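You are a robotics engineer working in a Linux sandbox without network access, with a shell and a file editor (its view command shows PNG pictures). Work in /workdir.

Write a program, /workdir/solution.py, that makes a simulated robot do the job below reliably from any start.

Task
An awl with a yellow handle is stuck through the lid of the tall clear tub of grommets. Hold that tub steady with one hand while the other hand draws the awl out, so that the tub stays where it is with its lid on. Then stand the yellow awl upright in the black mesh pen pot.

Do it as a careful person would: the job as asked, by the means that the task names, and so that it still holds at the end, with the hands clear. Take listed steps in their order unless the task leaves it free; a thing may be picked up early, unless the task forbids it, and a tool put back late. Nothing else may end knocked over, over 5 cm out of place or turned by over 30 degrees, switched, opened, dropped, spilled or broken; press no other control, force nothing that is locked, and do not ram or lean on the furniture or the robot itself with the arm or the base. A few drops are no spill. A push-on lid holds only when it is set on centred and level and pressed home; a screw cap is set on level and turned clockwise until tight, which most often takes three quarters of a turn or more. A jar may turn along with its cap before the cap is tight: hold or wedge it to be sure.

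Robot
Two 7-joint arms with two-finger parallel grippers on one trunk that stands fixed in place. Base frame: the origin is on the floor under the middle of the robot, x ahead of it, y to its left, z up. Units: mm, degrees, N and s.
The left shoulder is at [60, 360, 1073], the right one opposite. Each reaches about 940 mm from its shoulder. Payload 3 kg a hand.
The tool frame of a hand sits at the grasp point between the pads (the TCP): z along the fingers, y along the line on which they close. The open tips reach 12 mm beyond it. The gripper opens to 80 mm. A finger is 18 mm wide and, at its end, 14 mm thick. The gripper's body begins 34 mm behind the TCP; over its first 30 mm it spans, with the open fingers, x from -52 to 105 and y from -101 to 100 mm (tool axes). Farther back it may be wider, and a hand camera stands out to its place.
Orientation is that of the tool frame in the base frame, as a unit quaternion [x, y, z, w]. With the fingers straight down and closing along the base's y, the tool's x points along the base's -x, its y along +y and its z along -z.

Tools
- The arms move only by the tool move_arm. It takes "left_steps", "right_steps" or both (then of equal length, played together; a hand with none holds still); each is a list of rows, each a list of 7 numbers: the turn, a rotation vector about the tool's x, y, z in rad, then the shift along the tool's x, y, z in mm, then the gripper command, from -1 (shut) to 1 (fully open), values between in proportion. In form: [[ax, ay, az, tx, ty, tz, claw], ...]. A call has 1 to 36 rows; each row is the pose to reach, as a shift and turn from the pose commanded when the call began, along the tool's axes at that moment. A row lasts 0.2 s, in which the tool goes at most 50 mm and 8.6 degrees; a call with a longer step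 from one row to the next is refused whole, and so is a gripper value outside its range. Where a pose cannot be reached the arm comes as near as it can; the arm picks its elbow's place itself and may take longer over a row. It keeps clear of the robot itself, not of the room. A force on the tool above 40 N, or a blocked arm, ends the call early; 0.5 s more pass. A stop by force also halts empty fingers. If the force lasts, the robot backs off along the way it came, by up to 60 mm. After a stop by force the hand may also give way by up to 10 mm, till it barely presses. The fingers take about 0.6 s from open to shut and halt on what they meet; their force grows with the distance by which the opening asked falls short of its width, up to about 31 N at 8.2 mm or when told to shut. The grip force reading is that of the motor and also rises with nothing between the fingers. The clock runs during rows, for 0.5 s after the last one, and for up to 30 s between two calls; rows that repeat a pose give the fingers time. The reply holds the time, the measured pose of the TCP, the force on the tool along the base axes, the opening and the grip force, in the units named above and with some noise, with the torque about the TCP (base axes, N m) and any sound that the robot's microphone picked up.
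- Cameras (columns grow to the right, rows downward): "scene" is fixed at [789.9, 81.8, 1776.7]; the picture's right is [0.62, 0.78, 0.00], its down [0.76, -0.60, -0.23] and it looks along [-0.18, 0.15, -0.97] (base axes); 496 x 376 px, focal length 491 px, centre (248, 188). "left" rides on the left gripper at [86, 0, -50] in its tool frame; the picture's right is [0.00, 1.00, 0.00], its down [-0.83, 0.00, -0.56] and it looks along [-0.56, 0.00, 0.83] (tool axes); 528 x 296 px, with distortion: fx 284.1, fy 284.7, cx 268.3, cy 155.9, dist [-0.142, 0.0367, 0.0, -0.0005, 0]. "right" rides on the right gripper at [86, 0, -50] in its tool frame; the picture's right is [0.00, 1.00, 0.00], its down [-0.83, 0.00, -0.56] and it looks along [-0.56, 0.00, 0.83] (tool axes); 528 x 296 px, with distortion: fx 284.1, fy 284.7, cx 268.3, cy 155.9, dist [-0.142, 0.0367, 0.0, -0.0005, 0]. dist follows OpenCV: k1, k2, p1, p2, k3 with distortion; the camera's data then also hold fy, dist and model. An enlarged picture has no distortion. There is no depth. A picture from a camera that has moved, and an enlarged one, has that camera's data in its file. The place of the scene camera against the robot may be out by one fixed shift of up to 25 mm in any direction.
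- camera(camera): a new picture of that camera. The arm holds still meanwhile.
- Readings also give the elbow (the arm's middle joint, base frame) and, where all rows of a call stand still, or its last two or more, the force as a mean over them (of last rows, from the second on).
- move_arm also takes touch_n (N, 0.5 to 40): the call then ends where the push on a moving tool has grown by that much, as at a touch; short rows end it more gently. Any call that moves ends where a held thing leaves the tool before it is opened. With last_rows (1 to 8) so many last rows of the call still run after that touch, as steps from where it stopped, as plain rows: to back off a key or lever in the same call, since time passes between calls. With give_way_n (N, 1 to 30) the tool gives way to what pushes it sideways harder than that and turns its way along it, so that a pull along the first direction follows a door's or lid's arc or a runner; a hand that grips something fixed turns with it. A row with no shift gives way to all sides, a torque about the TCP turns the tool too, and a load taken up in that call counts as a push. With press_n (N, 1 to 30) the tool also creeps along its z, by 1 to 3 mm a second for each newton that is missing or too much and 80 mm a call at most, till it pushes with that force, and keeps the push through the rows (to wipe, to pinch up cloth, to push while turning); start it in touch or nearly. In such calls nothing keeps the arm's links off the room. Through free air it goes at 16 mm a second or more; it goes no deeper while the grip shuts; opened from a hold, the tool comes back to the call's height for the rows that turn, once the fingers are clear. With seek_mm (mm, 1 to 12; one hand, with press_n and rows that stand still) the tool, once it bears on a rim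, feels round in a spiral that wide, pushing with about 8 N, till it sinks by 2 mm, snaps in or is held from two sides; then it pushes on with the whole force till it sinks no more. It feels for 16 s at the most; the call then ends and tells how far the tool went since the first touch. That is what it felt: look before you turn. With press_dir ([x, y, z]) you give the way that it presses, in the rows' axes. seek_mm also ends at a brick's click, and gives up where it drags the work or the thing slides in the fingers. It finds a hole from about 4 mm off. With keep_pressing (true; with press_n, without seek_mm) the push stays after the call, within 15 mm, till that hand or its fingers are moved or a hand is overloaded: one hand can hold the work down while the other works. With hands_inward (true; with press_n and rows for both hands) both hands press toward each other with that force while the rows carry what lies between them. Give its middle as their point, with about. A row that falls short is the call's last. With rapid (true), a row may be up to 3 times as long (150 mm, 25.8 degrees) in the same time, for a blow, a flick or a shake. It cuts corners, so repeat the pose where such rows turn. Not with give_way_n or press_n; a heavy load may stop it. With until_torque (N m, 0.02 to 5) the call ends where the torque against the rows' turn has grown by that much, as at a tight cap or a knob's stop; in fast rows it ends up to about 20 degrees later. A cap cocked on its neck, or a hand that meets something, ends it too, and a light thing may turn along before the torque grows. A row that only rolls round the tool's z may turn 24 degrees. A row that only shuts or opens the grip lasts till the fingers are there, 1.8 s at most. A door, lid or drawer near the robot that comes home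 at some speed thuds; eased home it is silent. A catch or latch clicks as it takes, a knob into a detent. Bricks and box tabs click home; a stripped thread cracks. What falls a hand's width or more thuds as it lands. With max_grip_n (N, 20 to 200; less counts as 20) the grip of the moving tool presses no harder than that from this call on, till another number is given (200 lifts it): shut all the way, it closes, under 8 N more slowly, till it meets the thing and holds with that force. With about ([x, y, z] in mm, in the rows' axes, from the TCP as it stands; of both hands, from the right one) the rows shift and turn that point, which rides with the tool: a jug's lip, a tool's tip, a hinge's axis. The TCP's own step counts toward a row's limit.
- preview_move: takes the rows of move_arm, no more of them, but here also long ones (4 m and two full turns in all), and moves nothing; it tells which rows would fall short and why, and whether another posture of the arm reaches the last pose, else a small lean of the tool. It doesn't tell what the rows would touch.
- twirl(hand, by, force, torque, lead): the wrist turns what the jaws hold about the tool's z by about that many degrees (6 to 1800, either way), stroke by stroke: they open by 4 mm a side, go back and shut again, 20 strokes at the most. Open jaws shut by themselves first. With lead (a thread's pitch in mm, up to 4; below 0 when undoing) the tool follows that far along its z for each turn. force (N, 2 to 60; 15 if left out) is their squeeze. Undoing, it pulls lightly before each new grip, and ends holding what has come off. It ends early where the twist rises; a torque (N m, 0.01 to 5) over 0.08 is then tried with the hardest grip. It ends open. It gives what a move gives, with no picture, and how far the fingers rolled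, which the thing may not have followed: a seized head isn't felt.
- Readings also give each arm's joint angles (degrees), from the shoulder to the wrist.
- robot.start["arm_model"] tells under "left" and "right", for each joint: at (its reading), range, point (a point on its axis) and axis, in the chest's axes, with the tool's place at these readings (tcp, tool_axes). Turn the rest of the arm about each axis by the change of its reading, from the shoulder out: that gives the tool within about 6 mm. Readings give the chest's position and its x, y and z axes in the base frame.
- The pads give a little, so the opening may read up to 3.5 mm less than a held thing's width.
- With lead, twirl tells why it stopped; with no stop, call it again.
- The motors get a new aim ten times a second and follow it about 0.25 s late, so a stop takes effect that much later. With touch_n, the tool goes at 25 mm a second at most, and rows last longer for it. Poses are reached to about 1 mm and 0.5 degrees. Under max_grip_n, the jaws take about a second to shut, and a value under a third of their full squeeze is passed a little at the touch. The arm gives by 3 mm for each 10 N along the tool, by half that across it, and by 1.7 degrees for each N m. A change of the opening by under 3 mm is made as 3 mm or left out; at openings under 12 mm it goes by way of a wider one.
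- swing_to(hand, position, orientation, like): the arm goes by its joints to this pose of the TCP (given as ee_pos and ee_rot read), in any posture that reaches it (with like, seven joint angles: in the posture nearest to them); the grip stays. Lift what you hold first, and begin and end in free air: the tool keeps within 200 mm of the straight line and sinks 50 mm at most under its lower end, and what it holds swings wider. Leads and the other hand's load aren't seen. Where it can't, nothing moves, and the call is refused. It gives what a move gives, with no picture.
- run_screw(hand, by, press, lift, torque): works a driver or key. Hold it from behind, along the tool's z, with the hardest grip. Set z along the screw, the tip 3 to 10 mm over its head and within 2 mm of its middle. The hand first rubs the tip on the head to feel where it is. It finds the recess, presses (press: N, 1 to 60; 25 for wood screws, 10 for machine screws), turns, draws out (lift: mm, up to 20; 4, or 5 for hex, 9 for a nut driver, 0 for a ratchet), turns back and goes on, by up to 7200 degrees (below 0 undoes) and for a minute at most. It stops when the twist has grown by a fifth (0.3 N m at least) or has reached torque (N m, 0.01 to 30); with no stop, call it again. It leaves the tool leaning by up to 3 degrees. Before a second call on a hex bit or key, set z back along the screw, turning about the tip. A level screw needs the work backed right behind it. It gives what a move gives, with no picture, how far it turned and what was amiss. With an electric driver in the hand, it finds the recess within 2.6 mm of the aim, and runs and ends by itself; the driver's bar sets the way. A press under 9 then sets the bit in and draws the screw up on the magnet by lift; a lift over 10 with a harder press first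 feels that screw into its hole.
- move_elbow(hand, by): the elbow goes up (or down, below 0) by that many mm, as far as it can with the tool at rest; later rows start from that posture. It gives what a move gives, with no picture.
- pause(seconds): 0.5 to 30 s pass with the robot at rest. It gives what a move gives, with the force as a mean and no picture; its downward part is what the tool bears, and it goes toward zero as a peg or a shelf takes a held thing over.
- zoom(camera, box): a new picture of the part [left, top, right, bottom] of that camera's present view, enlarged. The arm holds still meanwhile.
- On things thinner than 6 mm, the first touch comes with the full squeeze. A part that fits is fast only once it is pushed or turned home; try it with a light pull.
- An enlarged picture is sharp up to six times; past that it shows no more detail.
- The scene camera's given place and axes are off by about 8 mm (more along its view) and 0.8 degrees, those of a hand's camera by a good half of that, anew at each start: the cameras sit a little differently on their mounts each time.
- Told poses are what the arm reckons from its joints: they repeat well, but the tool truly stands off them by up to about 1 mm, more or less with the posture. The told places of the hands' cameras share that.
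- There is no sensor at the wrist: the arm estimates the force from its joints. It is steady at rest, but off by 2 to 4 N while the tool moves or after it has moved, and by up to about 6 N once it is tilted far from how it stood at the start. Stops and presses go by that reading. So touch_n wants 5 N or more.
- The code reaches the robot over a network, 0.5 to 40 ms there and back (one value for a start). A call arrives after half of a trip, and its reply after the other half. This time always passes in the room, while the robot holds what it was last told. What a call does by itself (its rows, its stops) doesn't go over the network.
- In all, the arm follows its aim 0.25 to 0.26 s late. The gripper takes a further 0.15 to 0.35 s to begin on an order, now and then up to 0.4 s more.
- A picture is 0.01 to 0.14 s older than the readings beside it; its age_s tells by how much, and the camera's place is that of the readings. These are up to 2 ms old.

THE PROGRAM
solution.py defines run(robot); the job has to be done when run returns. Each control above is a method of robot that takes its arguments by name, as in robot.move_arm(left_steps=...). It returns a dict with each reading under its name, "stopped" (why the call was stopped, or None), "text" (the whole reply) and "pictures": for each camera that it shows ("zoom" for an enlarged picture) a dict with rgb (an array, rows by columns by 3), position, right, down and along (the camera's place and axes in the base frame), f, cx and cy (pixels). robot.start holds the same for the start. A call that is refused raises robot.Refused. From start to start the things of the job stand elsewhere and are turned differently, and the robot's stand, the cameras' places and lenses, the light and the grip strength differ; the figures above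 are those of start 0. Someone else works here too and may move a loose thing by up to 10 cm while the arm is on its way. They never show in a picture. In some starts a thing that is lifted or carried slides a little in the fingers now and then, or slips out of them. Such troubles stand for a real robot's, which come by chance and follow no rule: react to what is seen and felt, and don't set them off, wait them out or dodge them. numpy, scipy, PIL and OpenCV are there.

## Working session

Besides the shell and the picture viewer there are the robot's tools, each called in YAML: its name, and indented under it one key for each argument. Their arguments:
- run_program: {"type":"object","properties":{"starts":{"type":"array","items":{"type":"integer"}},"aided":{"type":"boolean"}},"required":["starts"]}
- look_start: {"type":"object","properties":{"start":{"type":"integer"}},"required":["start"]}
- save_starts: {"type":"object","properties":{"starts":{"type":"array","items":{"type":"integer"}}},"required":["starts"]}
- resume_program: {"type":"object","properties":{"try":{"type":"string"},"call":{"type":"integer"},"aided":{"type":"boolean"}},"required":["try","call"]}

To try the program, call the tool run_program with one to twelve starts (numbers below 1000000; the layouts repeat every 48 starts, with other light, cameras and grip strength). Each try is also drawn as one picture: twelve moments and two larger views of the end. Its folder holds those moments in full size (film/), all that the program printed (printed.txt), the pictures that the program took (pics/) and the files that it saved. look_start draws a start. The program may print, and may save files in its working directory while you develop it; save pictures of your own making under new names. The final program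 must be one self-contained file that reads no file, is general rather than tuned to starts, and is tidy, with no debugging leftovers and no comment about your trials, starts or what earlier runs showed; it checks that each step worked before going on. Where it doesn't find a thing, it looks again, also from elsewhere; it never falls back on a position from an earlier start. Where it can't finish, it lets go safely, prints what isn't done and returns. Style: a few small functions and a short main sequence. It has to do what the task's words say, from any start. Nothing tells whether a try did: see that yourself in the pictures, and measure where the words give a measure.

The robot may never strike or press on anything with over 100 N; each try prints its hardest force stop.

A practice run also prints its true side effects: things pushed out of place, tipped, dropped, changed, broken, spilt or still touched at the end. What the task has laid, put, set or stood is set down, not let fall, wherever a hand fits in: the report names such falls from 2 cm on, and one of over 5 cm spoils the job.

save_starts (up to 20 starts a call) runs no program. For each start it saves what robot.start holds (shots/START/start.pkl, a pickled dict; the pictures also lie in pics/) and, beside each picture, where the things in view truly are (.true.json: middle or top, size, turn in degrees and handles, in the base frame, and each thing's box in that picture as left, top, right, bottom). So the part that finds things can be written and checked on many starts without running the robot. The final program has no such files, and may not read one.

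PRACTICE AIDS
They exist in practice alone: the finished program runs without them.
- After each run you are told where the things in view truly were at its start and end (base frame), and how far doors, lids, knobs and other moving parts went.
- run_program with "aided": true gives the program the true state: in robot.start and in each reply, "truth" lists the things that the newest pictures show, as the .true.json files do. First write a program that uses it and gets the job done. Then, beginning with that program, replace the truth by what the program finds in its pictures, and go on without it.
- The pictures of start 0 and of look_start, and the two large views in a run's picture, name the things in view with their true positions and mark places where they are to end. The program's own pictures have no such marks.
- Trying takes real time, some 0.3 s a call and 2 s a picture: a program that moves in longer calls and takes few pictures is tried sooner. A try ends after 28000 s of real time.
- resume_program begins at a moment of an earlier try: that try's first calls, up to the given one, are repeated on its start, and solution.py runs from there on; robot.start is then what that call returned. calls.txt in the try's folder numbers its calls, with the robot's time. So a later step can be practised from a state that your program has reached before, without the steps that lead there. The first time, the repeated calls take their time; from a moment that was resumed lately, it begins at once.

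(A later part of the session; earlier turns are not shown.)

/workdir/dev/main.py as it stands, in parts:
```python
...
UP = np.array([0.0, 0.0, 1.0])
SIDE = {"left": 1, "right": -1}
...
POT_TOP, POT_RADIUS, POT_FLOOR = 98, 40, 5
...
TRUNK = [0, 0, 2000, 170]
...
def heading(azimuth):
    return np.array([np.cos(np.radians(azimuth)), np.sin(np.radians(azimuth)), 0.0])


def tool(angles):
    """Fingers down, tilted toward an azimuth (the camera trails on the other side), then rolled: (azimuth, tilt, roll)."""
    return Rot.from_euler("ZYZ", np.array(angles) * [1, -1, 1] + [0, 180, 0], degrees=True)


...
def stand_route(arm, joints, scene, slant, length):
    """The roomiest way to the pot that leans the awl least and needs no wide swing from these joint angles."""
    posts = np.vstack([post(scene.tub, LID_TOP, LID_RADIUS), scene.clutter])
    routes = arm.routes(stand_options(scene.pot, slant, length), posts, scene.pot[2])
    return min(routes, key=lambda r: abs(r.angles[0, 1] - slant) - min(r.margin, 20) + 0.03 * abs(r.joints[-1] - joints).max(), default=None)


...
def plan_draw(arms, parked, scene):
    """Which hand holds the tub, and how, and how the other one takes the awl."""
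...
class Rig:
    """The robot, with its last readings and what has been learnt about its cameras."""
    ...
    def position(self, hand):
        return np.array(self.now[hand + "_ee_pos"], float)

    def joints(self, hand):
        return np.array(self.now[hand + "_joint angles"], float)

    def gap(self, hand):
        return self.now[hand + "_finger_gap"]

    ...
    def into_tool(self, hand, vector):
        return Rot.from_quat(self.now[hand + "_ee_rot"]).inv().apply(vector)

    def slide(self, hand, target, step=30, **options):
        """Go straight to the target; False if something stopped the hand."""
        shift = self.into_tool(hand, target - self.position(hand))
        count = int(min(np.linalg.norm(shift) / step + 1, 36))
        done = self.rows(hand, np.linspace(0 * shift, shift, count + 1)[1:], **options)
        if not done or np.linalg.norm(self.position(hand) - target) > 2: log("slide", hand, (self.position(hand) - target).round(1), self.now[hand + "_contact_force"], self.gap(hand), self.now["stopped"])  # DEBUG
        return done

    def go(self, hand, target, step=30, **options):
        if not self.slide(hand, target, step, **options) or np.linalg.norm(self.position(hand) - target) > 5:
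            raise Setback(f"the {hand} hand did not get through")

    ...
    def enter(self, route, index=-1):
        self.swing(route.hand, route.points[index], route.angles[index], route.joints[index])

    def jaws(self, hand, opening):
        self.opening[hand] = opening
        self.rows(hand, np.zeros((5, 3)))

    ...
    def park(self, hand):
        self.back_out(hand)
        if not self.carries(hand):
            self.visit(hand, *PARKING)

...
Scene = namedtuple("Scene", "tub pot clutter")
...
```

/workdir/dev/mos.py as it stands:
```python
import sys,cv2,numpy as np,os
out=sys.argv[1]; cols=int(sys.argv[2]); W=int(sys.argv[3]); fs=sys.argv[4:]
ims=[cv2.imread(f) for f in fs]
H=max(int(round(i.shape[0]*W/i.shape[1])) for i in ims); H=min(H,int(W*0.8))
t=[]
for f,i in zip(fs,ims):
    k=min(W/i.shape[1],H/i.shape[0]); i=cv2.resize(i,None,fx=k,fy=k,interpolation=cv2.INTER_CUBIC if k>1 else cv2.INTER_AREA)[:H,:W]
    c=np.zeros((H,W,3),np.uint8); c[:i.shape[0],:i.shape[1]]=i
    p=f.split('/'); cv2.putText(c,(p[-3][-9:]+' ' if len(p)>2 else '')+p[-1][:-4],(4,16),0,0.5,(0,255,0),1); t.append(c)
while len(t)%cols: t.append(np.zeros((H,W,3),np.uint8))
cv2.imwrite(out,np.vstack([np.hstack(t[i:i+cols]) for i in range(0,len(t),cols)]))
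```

```bash
cd /workdir && cat > dev/e10.py <<'EOF'

def seen(rig,hand): return {t['name']:t for t in rig.robot.camera(camera=hand)['truth']}
def turn_to(rig,hand,pos,angles,about=None):
    R=Rot.from_quat(rig.now[hand+'_ee_rot']); rv=(R.inv()*tool(angles)).as_rotvec(); sh=R.inv().apply(pos-rig.position(hand))
    n=int(max(np.linalg.norm(sh)/20,np.degrees(np.linalg.norm(rv))/4))+1
    rig.now=rig.robot.move_arm(**{hand+'_steps':[[*(rv*k/n),*(sh*k/n),rig.opening[hand]/40-1] for k in range(1,n+1)]})
def run(robot):
    rig=Rig(robot); T={t['name']:np.array([*t['centre'][:2],760.]) for t in robot.start['truth']}
    scene=Scene(T['tall tub']-[2.4,0,0],T['pen pot'],np.array([TRUNK],float)); pot=scene.pot
    for hand in SIDE: rig.park(hand)
    hold,draw=plan_draw(rig.arms,{h:rig.joints(h) for h in SIDE},scene); hand=draw.hand
    rig.jaws(hand,28); rig.enter(draw,1); end,out=draw.points[:2]; rig.go(hand,end+8*UP)
    rig.slide(hand,end-8*UP,1.5,touch_n=5); rig.jaws(hand,0); length=rig.position(hand)[2]-764
    rig.go(hand,out,10)
    route=stand_route(rig.arms[hand],rig.joints(hand),scene,0,length); rig.enter(route,1)
    az=route.angles[0,0]; sg=np.sign(route.angles[0,1]); u=-sg*heading(az); v=np.cross(UP,u)
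    for lean,side,opening in CASES:
        ang=(az,sg*lean,0); along=tool(ang).apply(UP)
        tip=pot+POT_FLOOR*UP+u*(RIM-93*np.tan(np.radians(lean)))+side*v; end=tip-length*along
        turn_to(rig,hand,end-12*along,ang)
        rig.slide(hand,end+8*along,1.5,touch_n=5); at=rig.position(hand)
        a=seen(rig,hand)['grommet awl']; c0=a['centre']-pot; t0=a['tilt']; g=rig.gap(hand)
        rig.jaws(hand,opening)
        a=seen(rig,hand)['grommet awl']; c1=a['centre']-pot; t1=a['tilt']
        rig.jaws(hand,28); rig.slide(hand,at+25*UP,8); rig.now=robot.pause(seconds=10)
        S=seen(rig,hand); a=S['grommet awl']; c2=a['centre']-pot
        print((lean,side,opening),'gap',g,'held %d %d t%d'%(c0@u,c0@v,t0),'| open %d %d t%d'%(c1@u,c1@v,t1),'| later %d %d t%d'%(c2@u,c2@v,a['tilt']))
        if a['tilt']>30 or abs(c2@v-c0@v)>6: return
        ang=(az,sg*a['tilt'],0); along=tool(ang).apply(UP); at=a['centre']-(length-55.5)*along
        turn_to(rig,hand,at+25*UP,ang); rig.slide(hand,at,8,touch_n=8); rig.jaws(hand,0); rig.slide(hand,at+12*UP-4*u,8)
        if abs(rig.gap(hand)-10.5)>2: print('lost'); return
RIM=28
CASES=[(11,0,16),(15,0,16),(20,0,16),(7,0,16),(15,5,26),(20,5,26),(11,5,16),(11,-5,26),(7,5,26),(24,0,26)]
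EOF
cat dev/main.py dev/e10.py > solution.py
```

```text
(no output)
```

run_program:
  starts: [0,1,4,7]
  aided: true

```text
start 0: the program ran to its end; ended at 75 s after 31 calls; force stops 0; side effects: none; picture: runs/022_start0/film.png
truly, at the start (base frame, mm): tall tub middle [650.0, 28.0, 812.0], turned -90.0 degrees; grommet awl middle [649.0, 28.0, 819.0], turned -70.0 degrees; pen pot middle [829.0, 380.0, 809.0], turned -151.0 degrees; tall tub lid middle [650.0, 28.0, 863.0], turned -90.0 degrees
truly, at the end (base frame, mm): tall tub middle [650.0, 28.0, 812.0], turned -90.0 degrees; grommet awl middle [829.0, 379.0, 808.0], turned -9.0 degrees; pen pot middle [830.0, 381.0, 809.0], turned -150.0 degrees; tall tub lid middle [650.0, 28.0, 863.0], turned -90.0 degrees
(11, 0, 16) gap 11.1 held 22 0 t11 | open 22 0 t11 | later 22 0 t11
(15, 0, 16) gap 11.1 held 18 0 t14 | open 0 0 t38 | later 0 0 t38

start 1: the program ran to its end; ended at 100 s after 44 calls; force stops 0; side effects: none; picture: runs/022_start1/film.png
truly, at the start (base frame, mm): tall tub middle [694.0, -200.0, 812.0], turned -90.0 degrees; grommet awl middle [693.0, -200.0, 819.0], turned -70.0 degrees; pen pot middle [570.0, 78.0, 809.0], turned -112.0 degrees; tall tub lid middle [694.0, -200.0, 863.0], turned -90.0 degrees
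truly, at the end (base frame, mm): tall tub middle [694.0, -200.0, 812.0], turned -90.0 degrees; grommet awl middle [571.0, 81.0, 808.0], turned 30.0 degrees; pen pot middle [570.0, 79.0, 809.0], turned -112.0 degrees; tall tub lid middle [694.0, -200.0, 863.0], turned -90.0 degrees
(11, 0, 16) gap 10.6 held 18 0 t12 | open 20 0 t13 | later 20 0 t13
(15, 0, 16) gap 10.6 held 17 -1 t15 | open 18 0 t16 | later 18 0 t16
(20, 0, 16) gap 10.4 held 13 0 t20 | open 4 -2 t30 | later -1 -2 t38

start 4: the program ran to its end; ended at 97 s after 44 calls; force stops 0; side effects: none; picture: runs/022_start4/film.png
truly, at the start (base frame, mm): tall tub middle [600.0, 31.0, 812.0], turned -90.0 degrees; grommet awl middle [599.0, 31.0, 819.0], turned -70.0 degrees; pen pot middle [577.0, 228.0, 809.0], turned 32.0 degrees; tall tub lid middle [600.0, 31.0, 863.0], turned -90.0 degrees
truly, at the end (base frame, mm): tall tub middle [599.0, 31.0, 812.0], turned -90.0 degrees; grommet awl middle [578.0, 229.0, 808.0], turned -94.0 degrees; pen pot middle [577.0, 228.0, 809.0], turned 32.0 degrees; tall tub lid middle [599.0, 31.0, 863.0], turned -90.0 degrees
(11, 0, 16) gap 11.0 held 18 0 t11 | open 21 0 t14 | later 21 0 t14
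(15, 0, 16) gap 11.0 held 16 0 t15 | open 17 1 t17 | later 17 1 t17
(20, 0, 16) gap 11.2 held 14 0 t19 | open -1 0 t39 | later -1 0 t39

start 7: the program ran to its end; ended at 97 s after 44 calls; force stops 0; side effects: none; picture: runs/022_start7/film.png
truly, at the start (base frame, mm): tall tub middle [667.0, -200.0, 812.0], turned -90.0 degrees; grommet awl middle [666.0, -200.0, 819.0], turned -70.0 degrees; pen pot middle [777.0, 66.0, 809.0], turned -109.0 degrees; tall tub lid middle [667.0, -200.0, 863.0], turned -90.0 degrees
truly, at the end (base frame, mm): tall tub middle [665.0, -200.0, 812.0], turned -90.0 degrees; grommet awl middle [778.0, 67.0, 808.0], turned -38.0 degrees; pen pot middle [777.0, 66.0, 809.0], turned -109.0 degrees; tall tub lid middle [665.0, -200.0, 863.0], turned -90.0 degrees; green-grip racket middle [1201.0, -45.0, 771.0], turned -94.0 degrees
(11, 0, 16) gap 10.7 held 19 0 t10 | open 21 1 t12 | later 21 1 t12
(15, 0, 16) gap 10.9 held 16 0 t15 | open 17 0 t17 | later 17 0 t17
(20, 0, 16) gap 10.9 held 12 1 t20 | open -2 0 t39 | later -1 0 t39
```

```bash
cd /workdir && sed -i 's/^CASES=.*/CASES=[(11,0,26),(8,0,16),(8,0,26),(5,0,16),(11,5,16),(8,5,16),(8,-5,26),(11,-5,26),(5,5,16),(8,9,16),(11,9,16),(11,-9,26)]/; s/ or abs(c2@v-c0@v)>6//; s/robot.pause(seconds=10)/robot.pause(seconds=6)/' dev/e10.py && cat dev/main.py dev/e10.py > solution.py
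```

```text
(no output)
```

run_program:
  starts: [0,1,4,7,10]
  aided: true

```text
start 0: the program ran to its end; ended at 232 s after 135 calls; force stops 0; side effects: none; picture: runs/023_start0/film.png
truly, at the start (base frame, mm): tall tub middle [650.0, 28.0, 812.0], turned -90.0 degrees; grommet awl middle [649.0, 28.0, 819.0], turned -70.0 degrees; pen pot middle [829.0, 380.0, 809.0], turned -151.0 degrees; tall tub lid middle [650.0, 28.0, 863.0], turned -90.0 degrees
truly, at the end (base frame, mm): tall tub middle [650.0, 28.0, 812.0], turned -90.0 degrees; grommet awl middle [826.0, 377.0, 808.0], turned 17.0 degrees; pen pot middle [829.0, 380.0, 809.0], turned -151.0 degrees; tall tub lid middle [650.0, 28.0, 863.0], turned -90.0 degrees
(11, 0, 26) gap 11.1 held 21 0 t10 | open 22 0 t11 | later 22 0 t11
(8, 0, 16) gap 11.1 held 22 -1 t8 | open 23 -1 t10 | later 23 -1 t10
(8, 0, 26) gap 11.2 held 22 0 t7 | open 23 0 t9 | later 23 0 t9
(5, 0, 16) gap 11.1 held 25 -1 t5 | open 26 0 t6 | later 26 0 t6
(11, 5, 16) gap 11.2 held 19 4 t11 | open 21 5 t13 | later 21 5 t13
(8, 5, 16) gap 11.2 held 21 3 t8 | open 23 2 t10 | later 23 2 t10
(8, -5, 26) gap 11.1 held 22 -5 t8 | open 24 -6 t9 | later 24 -6 t9
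(11, -5, 26) gap 11.1 held 20 -4 t11 | open 21 -4 t12 | later 21 -4 t12
(5, 5, 16) gap 11.2 held 25 5 t5 | open 26 5 t6 | later 26 5 t6
(8, 9, 16) gap 11.1 held 24 9 t7 | open 24 7 t8 | later -2 3 t38

start 1: the program ran to its end; ended at 274 s after 165 calls; force stops 0; side effects: awl yellow is still touched; picture: runs/023_start1/film.png
truly, at the start (base frame, mm): tall tub middle [694.0, -200.0, 812.0], turned -90.0 degrees; grommet awl middle [693.0, -200.0, 819.0], turned -70.0 degrees; pen pot middle [570.0, 78.0, 809.0], turned -112.0 degrees; tall tub lid middle [694.0, -200.0, 863.0], turned -90.0 degrees
truly, at the end (base frame, mm): tall tub middle [694.0, -199.0, 812.0], turned -90.0 degrees; grommet awl middle [553.0, 80.0, 831.0], turned -16.0 degrees; pen pot middle [570.0, 77.0, 809.0], turned -112.0 degrees; tall tub lid middle [694.0, -199.0, 863.0], turned -90.0 degrees
(11, 0, 26) gap 10.6 held 19 0 t11 | open 20 0 t12 | later 20 0 t12
(8, 0, 16) gap 10.1 held 21 0 t8 | open 23 1 t9 | later 23 1 t9
(8, 0, 26) gap 9.8 held 22 0 t8 | open 23 0 t9 | later 23 0 t9
(5, 0, 16) gap 9.8 held 23 0 t5 | open 25 0 t6 | later 25 0 t6
(11, 5, 16) gap 9.8 held 20 4 t11 | open 20 4 t11 | later 20 4 t11
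(8, 5, 16) gap 9.8 held 23 3 t8 | open 23 3 t8 | later 23 3 t8
(8, -5, 26) gap 9.8 held 23 -4 t8 | open 24 -4 t9 | later 24 -4 t9
(11, -5, 26) gap 9.8 held 19 -4 t10 | open 21 -3 t12 | later 21 -3 t12
(5, 5, 16) gap 9.9 held 24 4 t5 | open 25 4 t6 | later 25 4 t6
(8, 9, 16) gap 10.1 held 22 8 t7 | open 23 9 t8 | later 23 9 t8
(11, 9, 16) gap 10.1 held 21 9 t9 | open 22 9 t10 | later 22 9 t10
(11, -9, 26) gap 9.8 held 19 -8 t11 | open 21 -4 t14 | later 21 -4 t14

start 4: the program ran to its end; ended at 227 s after 135 calls; force stops 0; side effects: none; picture: runs/023_start4/film.png
truly, at the start (base frame, mm): tall tub middle [600.0, 31.0, 812.0], turned -90.0 degrees; grommet awl middle [599.0, 31.0, 819.0], turned -70.0 degrees; pen pot middle [577.0, 228.0, 809.0], turned 32.0 degrees; tall tub lid middle [600.0, 31.0, 863.0], turned -90.0 degrees
truly, at the end (base frame, mm): tall tub middle [602.0, 29.0, 812.0], turned -90.0 degrees; grommet awl middle [582.0, 229.0, 808.0], turned -22.0 degrees; pen pot middle [577.0, 228.0, 809.0], turned 32.0 degrees; tall tub lid middle [602.0, 29.0, 863.0], turned -90.0 degrees
(11, 0, 26) gap 9.8 held 19 0 t12 | open 20 0 t14 | later 20 0 t14
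(8, 0, 16) gap 9.6 held 21 0 t8 | open 23 0 t10 | later 23 0 t10
(8, 0, 26) gap 9.6 held 21 0 t8 | open 23 0 t10 | later 23 0 t10
(5, 0, 16) gap 9.8 held 24 0 t5 | open 25 1 t7 | later 25 1 t7
(11, 5, 16) gap 9.6 held 20 3 t10 | open 22 1 t12 | later 22 1 t12
(8, 5, 16) gap 10.0 held 23 5 t8 | open 23 4 t9 | later 23 3 t10
(8, -5, 26) gap 9.8 held 23 -3 t7 | open 23 -4 t8 | later 23 -4 t8
(11, -5, 26) gap 9.6 held 21 -4 t11 | open 21 -4 t11 | later 21 -4 t11
(5, 5, 16) gap 9.6 held 24 5 t5 | open 26 3 t6 | later 26 2 t7
(8, 9, 16) gap 9.6 held 22 10 t8 | open 23 9 t9 | later -3 3 t37

start 7: the program ran to its end; ended at 146 s after 83 calls; force stops 0; side effects: none; picture: runs/023_start7/film.png
truly, at the start (base frame, mm): tall tub middle [667.0, -200.0, 812.0], turned -90.0 degrees; grommet awl middle [666.0, -200.0, 819.0], turned -70.0 degrees; pen pot middle [777.0, 66.0, 809.0], turned -109.0 degrees; tall tub lid middle [667.0, -200.0, 863.0], turned -90.0 degrees
truly, at the end (base frame, mm): tall tub middle [665.0, -200.0, 812.0], turned -90.0 degrees; grommet awl middle [779.0, 65.0, 808.0], turned -21.0 degrees; pen pot middle [777.0, 66.0, 809.0], turned -109.0 degrees; tall tub lid middle [665.0, -200.0, 863.0], turned -90.0 degrees; green-grip racket middle [1201.0, -45.0, 771.0], turned -94.0 degrees
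(11, 0, 26) gap 10.4 held 19 0 t10 | open 21 -2 t13 | later 21 -2 t13
(8, 0, 16) gap 10.7 held 21 0 t7 | open 23 0 t10 | later 23 -2 t10
(8, 0, 26) gap 9.9 held 21 0 t8 | open 24 -1 t10 | later 24 -1 t10
(5, 0, 16) gap 9.6 held 23 0 t5 | open 26 0 t7 | later 26 0 t7
(11, 5, 16) gap 9.6 held 19 6 t11 | open 20 4 t13 | later 21 1 t14
(8, 5, 16) gap 9.9 held 22 7 t8 | open 23 6 t10 | later 0 2 t38

start 10: the program ran to its end; ended at 269 s after 165 calls; force stops 0; side effects: awl yellow is still touched; picture: runs/023_start10/film.png
truly, at the start (base frame, mm): tall tub middle [600.0, -264.0, 812.0], turned -90.0 degrees; grommet awl middle [599.0, -264.0, 819.0], turned -70.0 degrees; pen pot middle [673.0, -139.0, 809.0], turned 1.0 degrees; tall tub lid middle [600.0, -264.0, 863.0], turned -90.0 degrees
truly, at the end (base frame, mm): tall tub middle [598.0, -264.0, 812.0], turned -90.0 degrees; grommet awl middle [661.0, -155.0, 831.0], turned -72.0 degrees; pen pot middle [673.0, -139.0, 809.0], turned 1.0 degrees; tall tub lid middle [598.0, -264.0, 863.0], turned -90.0 degrees; green-grip racket middle [1101.0, -44.0, 771.0], turned -94.0 degrees
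(11, 0, 26) gap 10.3 held 19 0 t11 | open 20 0 t12 | later 20 0 t12
(8, 0, 16) gap 10.6 held 22 0 t8 | open 22 0 t9 | later 22 0 t9
(8, 0, 26) gap 10.6 held 23 -1 t8 | open 24 0 t9 | later 24 0 t9
(5, 0, 16) gap 10.6 held 24 0 t5 | open 25 -1 t7 | later 25 -1 t7
(11, 5, 16) gap 10.3 held 20 4 t11 | open 21 4 t12 | later 21 4 t12
(8, 5, 16) gap 10.3 held 22 4 t8 | open 23 5 t9 | later 23 5 t9
(8, -5, 26) gap 10.3 held 22 -5 t8 | open 23 -5 t9 | later 23 -5 t9
(11, -5, 26) gap 10.1 held 20 -4 t10 | open 22 -5 t11 | later 22 -5 t11
(5, 5, 16) gap 10.6 held 24 5 t4 | open 25 5 t6 | later 25 5 t6
(8, 9, 16) gap 10.6 held 23 10 t8 | open 23 9 t9 | later 23 9 t9
(11, 9, 16) gap 9.7 held 20 9 t10 | open 20 8 t12 | later 20 8 t12
(11, -9, 26) gap 9.7 held 21 -8 t11 | open 21 -7 t12 | later 21 -7 t12
```

```bash
cd /workdir && for s in 10 21 14; do ls runs/021_start$s/pics | grep png | tr '\n' ' '; echo; done; python3 - <<'EOF'
import glob,subprocess
def p(s): return sorted(glob.glob(f'/workdir/runs/021_start{s}/pics/*.png'))[9:]
a=p(10); b=p(21); c=p(14)
subprocess.run(['python3','dev/mos.py','/tmp/m.png','3','528',a[3],a[5],a[8],a[11],a[12],a[13],b[3],b[5],b[8],c[3],c[5],c[8]])
EOF
```

```text
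000_left.png 000_right.png 000_scene.png 002_left.png 004_right.png 007_left.png 009_right.png 011_left.png 014_right.png 024_right.png 027_right.png 028_right.png 035_right.png 036_right.png 045_right.png 047_right.png 054_right.png 056_right.png 065_right.png 068_right.png 069_right.png 072_right.png 076_right.png 081_right.png 087_left.png 089_right.png 092_left.png 094_right.png 096_left.png 098_right.png 
000_left.png 000_right.png 000_scene.png 002_left.png 005_right.png 007_left.png 010_right.png 012_left.png 014_right.png 024_left.png 027_left.png 028_left.png 034_left.png 035_left.png 045_left.png 047_left.png 054_left.png 056_left.png 065_left.png 071_left.png 074_right.png 076_left.png 079_right.png 081_left.png 083_right.png 
000_left.png 000_right.png 000_scene.png 002_left.png 004_right.png 007_left.png 009_right.png 011_left.png 014_right.png 024_left.png 027_left.png 028_left.png 035_left.png 036_left.png 045_left.png 047_left.png 054_left.png 056_left.png 065_left.png 072_left.png 074_right.png 076_left.png 079_right.png 081_left.png 083_right.png 
```

View /tmp/m.png

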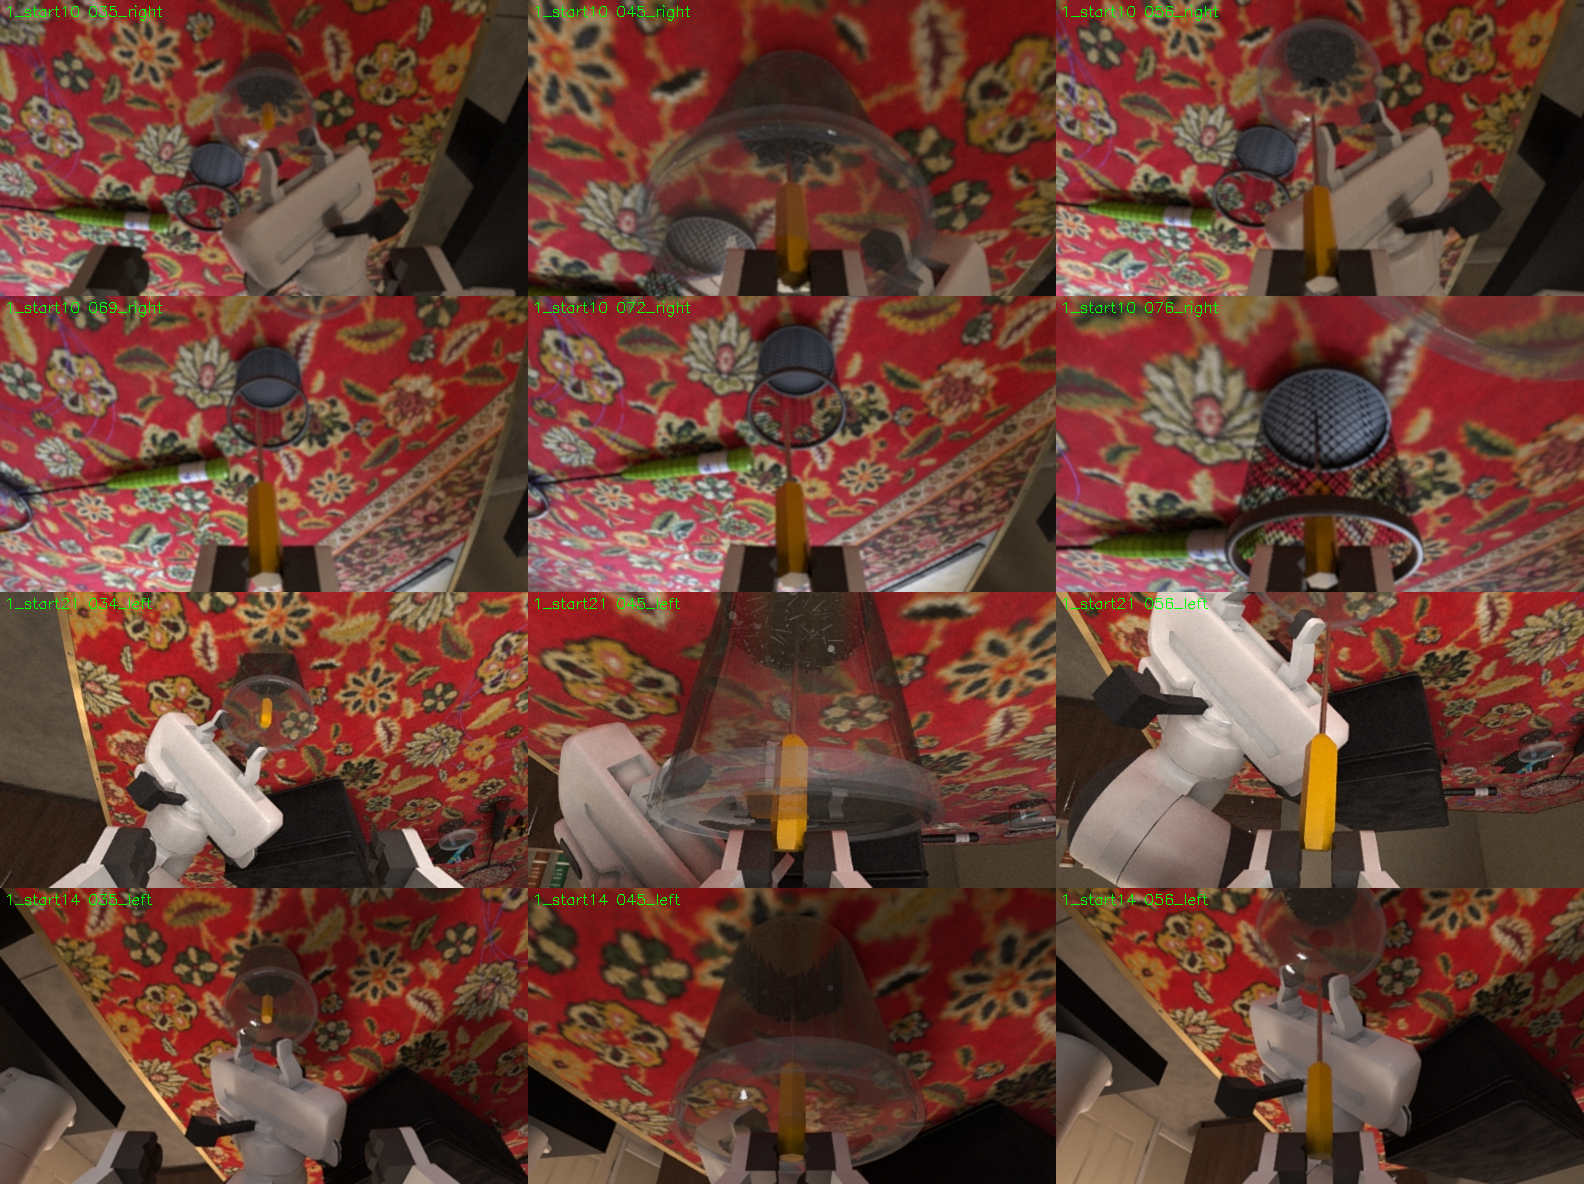

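```bash
cd /workdir && head -3 runs/017_start11/printed.txt runs/017_start14/printed.txt; cat > dev/e11.py <<'EOF'

def inhand(rig,hand):
    a={t['name']:t for t in rig.robot.camera(camera=hand)['truth']}.get('grommet awl')
    return '%s g%.1f'%(a and rig.into_tool(hand,a['centre']-rig.position(hand)).round().astype(int),rig.gap(hand))
def run(robot):
    rig=Rig(robot); T={t['name']:np.array([*t['centre'][:2],760.]) for t in robot.start['truth']}
    scene=Scene(T['tall tub']-[2.4,0,0],T['pen pot'],np.array([TRUNK],float)); pot=scene.pot
    for hand in SIDE: rig.park(hand)
    hold,draw=plan_draw(rig.arms,{h:rig.joints(h) for h in SIDE},scene); hand=draw.hand
    rig.jaws(hand,28); rig.enter(draw,1); end,out=draw.points[:2]; rig.go(hand,end+8*UP)
    rig.slide(hand,end-8*UP,1.5,touch_n=5); rig.jaws(hand,0); length=rig.position(hand)[2]-764
    o=[hand,draw.angles[0,1],'len %.1f'%length,rig.now[hand+'_gripper_force']]
    rig.go(hand,out,10); o.append(inhand(rig,hand))
    route=stand_route(rig.arms[hand],rig.joints(hand),scene,draw.angles[0,1],length)
    try:
        for i in range(2):
            rig.enter(route); rig.enter(route,1); o.append(inhand(rig,hand)); rig.enter(draw,1)
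        o.append(inhand(rig,hand))
    except Setback as e: o.append('LOST at %s'%rig.position(hand))
    print(*o)
EOF
cat dev/main.py dev/e11.py > solution.py
```

```text
==> runs/017_start11/printed.txt <==
plan left True 24 0 51
SETBACK 107.4 the right hand did not get through stopped in row 15 (right hand): the held thing left the tool; the commanded pose is now the measured one
DONE

==> runs/017_start14/printed.txt <==
plan right True 46 15 48
SETBACK 69.1 the awl is not to be seen there None
plan right True 46 -15 48
```

run_program:
  starts: [8,14,21,33,39,47,11,12]
  aided: true

```text
start 8: the program ran to its end; ended at 41 s after 17 calls; force stops 0; side effects: awl yellow was dropped, not set down; picture: runs/024_start8/film.png
truly, at the start (base frame, mm): tall tub middle [700.0, -110.0, 812.0], turned -90.0 degrees; grommet awl middle [699.0, -110.0, 819.0], turned -70.0 degrees; pen pot middle [629.0, 297.0, 809.0], turned 1.0 degrees; tall tub lid middle [700.0, -110.0, 863.0], turned -90.0 degrees
truly, at the end (base frame, mm): tall tub middle [699.0, -110.0, 812.0], turned -90.0 degrees; grommet awl middle [680.0, -9.0, 765.0], turned -158.0 degrees; pen pot middle [629.0, 297.0, 809.0], turned 1.0 degrees; tall tub lid middle [699.0, -110.0, 863.0], turned -90.0 degrees
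left 15.0 len 116.4 35.6 [17  0 59] g9.9 [17 -1 61] g10.4 [17 -1 62] g9.3 LOST at [ 704.8  -47.8 1035.4]

start 14: the program ran to its end; ended at 40 s after 18 calls; force stops 0; side effects: awl yellow is still touched; picture: runs/024_start14/film.png
truly, at the start (base frame, mm): tall tub middle [600.0, -215.0, 812.0], turned -90.0 degrees; grommet awl middle [599.0, -215.0, 819.0], turned -70.0 degrees; pen pot middle [522.0, 6.0, 809.0], turned 71.0 degrees; tall tub lid middle [600.0, -215.0, 863.0], turned -90.0 degrees
truly, at the end (base frame, mm): tall tub middle [597.0, -215.0, 812.0], turned -90.0 degrees; grommet awl middle [598.0, -214.0, 964.0], turned -75.0 degrees; pen pot middle [522.0, 6.0, 809.0], turned 71.0 degrees; tall tub lid middle [597.0, -215.0, 863.0], turned -90.0 degrees
left 15.0 len 117.3 29.8 [17  0 60] g9.7 [17  0 61] g9.7 [17  0 62] g9.7 [17  0 62] g9.7

start 21: the program ran to its end; ended at 36 s after 14 calls; force stops 0; side effects: awl yellow was dropped, not set down; picture: runs/024_start21/film.png
truly, at the start (base frame, mm): tall tub middle [650.0, -261.0, 812.0], turned -90.0 degrees; grommet awl middle [649.0, -261.0, 819.0], turned -70.0 degrees; pen pot middle [539.0, -96.0, 809.0], turned -135.0 degrees; tall tub lid middle [650.0, -261.0, 863.0], turned -90.0 degrees
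truly, at the end (base frame, mm): tall tub middle [651.0, -261.0, 812.0], turned -90.0 degrees; grommet awl middle [536.0, 16.0, 765.0], turned -145.0 degrees; pen pot middle [539.0, -96.0, 809.0], turned -135.0 degrees; tall tub lid middle [651.0, -261.0, 863.0], turned -90.0 degrees
left 30.0 len 117.5 33.5 [30  2 54] g10.9 [31  0 55] g9.5 LOST at [ 569.6  -54.2 1066.1]

start 33: the program ran to its end; ended at 39 s after 18 calls; force stops 0; side effects: awl yellow is still touched; picture: runs/024_start33/film.png
truly, at the start (base frame, mm): tall tub middle [785.0, -150.0, 812.0], turned -90.0 degrees; grommet awl middle [784.0, -150.0, 819.0], turned -70.0 degrees; pen pot middle [775.0, 359.0, 809.0], turned 123.0 degrees; tall tub lid middle [785.0, -150.0, 863.0], turned -90.0 degrees
truly, at the end (base frame, mm): tall tub middle [786.0, -150.0, 812.0], turned -90.0 degrees; grommet awl middle [784.0, -149.0, 967.0], turned -69.0 degrees; pen pot middle [775.0, 359.0, 809.0], turned 123.0 degrees; tall tub lid middle [786.0, -150.0, 863.0], turned -90.0 degrees
left 45.0 len 117.4 19.9 [44  1 44] g11.1 [44  2 43] g11.1 [44  2 43] g11.1 [43  2 44] g11.1

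start 39: the program ran to its end; ended at 41 s after 18 calls; force stops 0; side effects: awl yellow is still touched; picture: runs/024_start39/film.png
truly, at the start (base frame, mm): tall tub middle [681.0, -200.0, 812.0], turned -90.0 degrees; grommet awl middle [680.0, -200.0, 819.0], turned -70.0 degrees; pen pot middle [593.0, 321.0, 809.0], turned 38.0 degrees; tall tub lid middle [681.0, -200.0, 863.0], turned -90.0 degrees
truly, at the end (base frame, mm): tall tub middle [681.0, -200.0, 812.0], turned -90.0 degrees; grommet awl middle [681.0, -198.0, 968.0], turned -74.0 degrees; pen pot middle [593.0, 321.0, 809.0], turned 38.0 degrees; tall tub lid middle [681.0, -200.0, 863.0], turned -90.0 degrees
right 15.0 len 116.2 33.3 [15 -1 59] g9.7 [15 -2 59] g9.7 [14 -2 59] g9.7 [14 -2 60] g9.7

start 47: the program ran to its end; ended at 42 s after 18 calls; force stops 0; side effects: awl yellow is still touched; picture: runs/024_start47/film.png
truly, at the start (base frame, mm): tall tub middle [501.0, -200.0, 812.0], turned -90.0 degrees; grommet awl middle [500.0, -200.0, 819.0], turned -70.0 degrees; pen pot middle [526.0, 90.0, 809.0], turned -173.0 degrees; tall tub lid middle [501.0, -200.0, 863.0], turned -90.0 degrees
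truly, at the end (base frame, mm): tall tub middle [502.0, -200.0, 812.0], turned -90.0 degrees; grommet awl middle [500.0, -199.0, 969.0], turned -71.0 degrees; pen pot middle [526.0, 90.0, 809.0], turned -173.0 degrees; tall tub lid middle [502.0, -200.0, 863.0], turned -90.0 degrees
right 15.0 len 116.7 32.6 [16 -2 58] g10.5 [16 -1 59] g10.5 [16 -2 59] g10.5 [16 -1 58] g10.5

start 11: the program ran to its end; ended at 36 s after 18 calls; force stops 0; side effects: awl yellow is still touched; picture: runs/024_start11/film.png
truly, at the start (base frame, mm): tall tub middle [596.0, -200.0, 812.0], turned -90.0 degrees; grommet awl middle [595.0, -200.0, 819.0], turned -70.0 degrees; pen pot middle [715.0, -58.0, 809.0], turned -162.0 degrees; tall tub lid middle [596.0, -200.0, 863.0], turned -90.0 degrees
truly, at the end (base frame, mm): tall tub middle [597.0, -200.0, 812.0], turned -90.0 degrees; grommet awl middle [593.0, -200.0, 968.0], turned -75.0 degrees; pen pot middle [715.0, -58.0, 809.0], turned -162.0 degrees; tall tub lid middle [597.0, -200.0, 863.0], turned -90.0 degrees
right 0.0 len 114.4 36.3 [-2 -2 59] g10.6 [-1 -2 59] g10.6 [-1 -2 59] g9.6 [ 0  0 61] g9.6

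start 12: the program ran to its end; ended at 38 s after 18 calls; force stops 0; side effects: awl yellow is still touched; picture: runs/024_start12/film.png
truly, at the start (base frame, mm): tall tub middle [700.0, -215.0, 812.0], turned -90.0 degrees; grommet awl middle [699.0, -215.0, 819.0], turned -70.0 degrees; pen pot middle [525.0, 228.0, 809.0], turned -63.0 degrees; tall tub lid middle [700.0, -215.0, 863.0], turned -90.0 degrees
truly, at the end (base frame, mm): tall tub middle [702.0, -216.0, 812.0], turned -91.0 degrees; grommet awl middle [698.0, -213.0, 970.0], turned -76.0 degrees; pen pot middle [525.0, 228.0, 809.0], turned -63.0 degrees; tall tub lid middle [702.0, -216.0, 863.0], turned -91.0 degrees
right 0.0 len 115.4 39.4 [-1 -1 60] g9.6 [ 0 -1 60] g9.6 [ 0 -1 60] g9.6 [-1  0 59] g9.6
```

```bash
cd /workdir && cat > dev/e12.py <<'EOF'

def inhand(rig,hand):
    a={t['name']:t for t in rig.robot.camera(camera=hand)['truth']}.get('grommet awl')
    return '%s g%.1f'%(a and rig.into_tool(hand,a['centre']-rig.position(hand)).round().astype(int),rig.gap(hand))
def run(robot):
    rig=Rig(robot); T={t['name']:np.array([*t['centre'][:2],760.]) for t in robot.start['truth']}
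    scene=Scene(T['tall tub']-[2.4,0,0],T['pen pot'],np.array([TRUNK],float)); pot=scene.pot
    for hand in SIDE: rig.park(hand)
    hold,draw=plan_draw(rig.arms,{h:rig.joints(h) for h in SIDE},scene); hand=draw.hand
    rig.jaws(hand,28); rig.enter(draw,1); end,out=draw.points[:2]; rig.go(hand,end+8*UP)
    rig.slide(hand,end-8*UP,1.5,touch_n=5); rig.jaws(hand,6.5); length=rig.position(hand)[2]-764
    o=[hand,draw.angles[0,1],'len %.1f'%length,rig.now[hand+'_gripper_force']]
    rig.go(hand,out,10); o.append(inhand(rig,hand))
    robot.zoom(camera=hand,box=[180,150,356,296])
    route=stand_route(rig.arms[hand],rig.joints(hand),scene,draw.angles[0,1],length)
    try:
        for i in range(2):
            rig.enter(route); rig.enter(route,1); o.append(inhand(rig,hand)); rig.enter(draw,1)
        o.append(inhand(rig,hand))
    except Setback as e: o.append('LOST at %s'%rig.position(hand))
    print(*o)
EOF
cat dev/main.py dev/e12.py > solution.py
```

```text
(no output)
```

run_program:
  starts: [8,14,21,11]
  aided: true

```text
start 8: the program ran to its end; ended at 40 s after 19 calls; force stops 0; side effects: awl yellow is still touched; picture: runs/025_start8/film.png
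truly, at the start (base frame, mm): tall tub middle [700.0, -110.0, 812.0], turned -90.0 degrees; grommet awl middle [699.0, -110.0, 819.0], turned -70.0 degrees; pen pot middle [629.0, 297.0, 809.0], turned 1.0 degrees; tall tub lid middle [700.0, -110.0, 863.0], turned -90.0 degrees
truly, at the end (base frame, mm): tall tub middle [697.0, -111.0, 812.0], turned -90.0 degrees; grommet awl middle [697.0, -113.0, 964.0], turned -45.0 degrees; pen pot middle [629.0, 297.0, 809.0], turned 1.0 degrees; tall tub lid middle [697.0, -111.0, 863.0], turned -90.0 degrees
left 15.0 len 117.1 17.8 [14 -1 60] g11.0 [14  0 60] g9.9 [15  0 61] g9.9 [14 -1 63] g9.6

start 14: the program ran to its end; ended at 39 s after 19 calls; force stops 0; side effects: awl yellow is still touched; picture: runs/025_start14/film.png
truly, at the start (base frame, mm): tall tub middle [600.0, -215.0, 812.0], turned -90.0 degrees; grommet awl middle [599.0, -215.0, 819.0], turned -70.0 degrees; pen pot middle [522.0, 6.0, 809.0], turned 71.0 degrees; tall tub lid middle [600.0, -215.0, 863.0], turned -90.0 degrees
truly, at the end (base frame, mm): tall tub middle [597.0, -214.0, 812.0], turned -90.0 degrees; grommet awl middle [597.0, -215.0, 967.0], turned -74.0 degrees; pen pot middle [522.0, 6.0, 809.0], turned 71.0 degrees; tall tub lid middle [597.0, -214.0, 863.0], turned -90.0 degrees
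left 15.0 len 117.4 16.1 [17  0 60] g9.9 [17  0 60] g9.9 [17  0 59] g9.9 [16 -1 60] g9.9

start 21: the program ran to its end; ended at 28 s after 11 calls; force stops 0; side effects: awl yellow was dropped, not set down; picture: runs/025_start21/film.png
truly, at the start (base frame, mm): tall tub middle [650.0, -261.0, 812.0], turned -90.0 degrees; grommet awl middle [649.0, -261.0, 819.0], turned -70.0 degrees; pen pot middle [539.0, -96.0, 809.0], turned -135.0 degrees; tall tub lid middle [650.0, -261.0, 863.0], turned -90.0 degrees
truly, at the end (base frame, mm): tall tub middle [647.0, -262.0, 812.0], turned -90.0 degrees; grommet awl middle [834.0, -313.0, 765.0], turned -127.0 degrees; pen pot middle [539.0, -96.0, 809.0], turned -135.0 degrees; tall tub lid middle [647.0, -262.0, 863.0], turned -90.0 degrees
swing left [ -5.  18.  45. 103.  -8.  61. -62.] [ 15.3  51.6  46.5  64.  -23.5  54.9 -30.6] stopped (left hand): the held thing left the tool; the commanded pose is now the measured one
left 30.0 len 118.1 20.7 [33 -1 53] g11.2 LOST at [ 634.5 -221.1 1056. ]

start 11: the program ran to its end; ended at 37 s after 19 calls; force stops 0; side effects: awl yellow is still touched; picture: runs/025_start11/film.png
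truly, at the start (base frame, mm): tall tub middle [596.0, -200.0, 812.0], turned -90.0 degrees; grommet awl middle [595.0, -200.0, 819.0], turned -70.0 degrees; pen pot middle [715.0, -58.0, 809.0], turned -162.0 degrees; tall tub lid middle [596.0, -200.0, 863.0], turned -90.0 degrees
truly, at the end (base frame, mm): tall tub middle [595.0, -200.0, 812.0], turned -90.0 degrees; grommet awl middle [595.0, -198.0, 970.0], turned -78.0 degrees; pen pot middle [715.0, -58.0, 809.0], turned -162.0 degrees; tall tub lid middle [595.0, -200.0, 863.0], turned -90.0 degrees
right 0.0 len 114.3 19.4 [-2 -1 59] g9.9 [-2  0 59] g9.9 [-2  0 59] g9.9 [-3 -1 59] g9.9
```

```bash
cd /workdir && python3 dev/mos.py /tmp/m.png 4 400 runs/025_start8/pics/*zoom*.png runs/025_start14/pics/*zoom*.png runs/025_start21/pics/*zoom*.png runs/025_start11/pics/*zoom*.png
```

```text
(no output)
```

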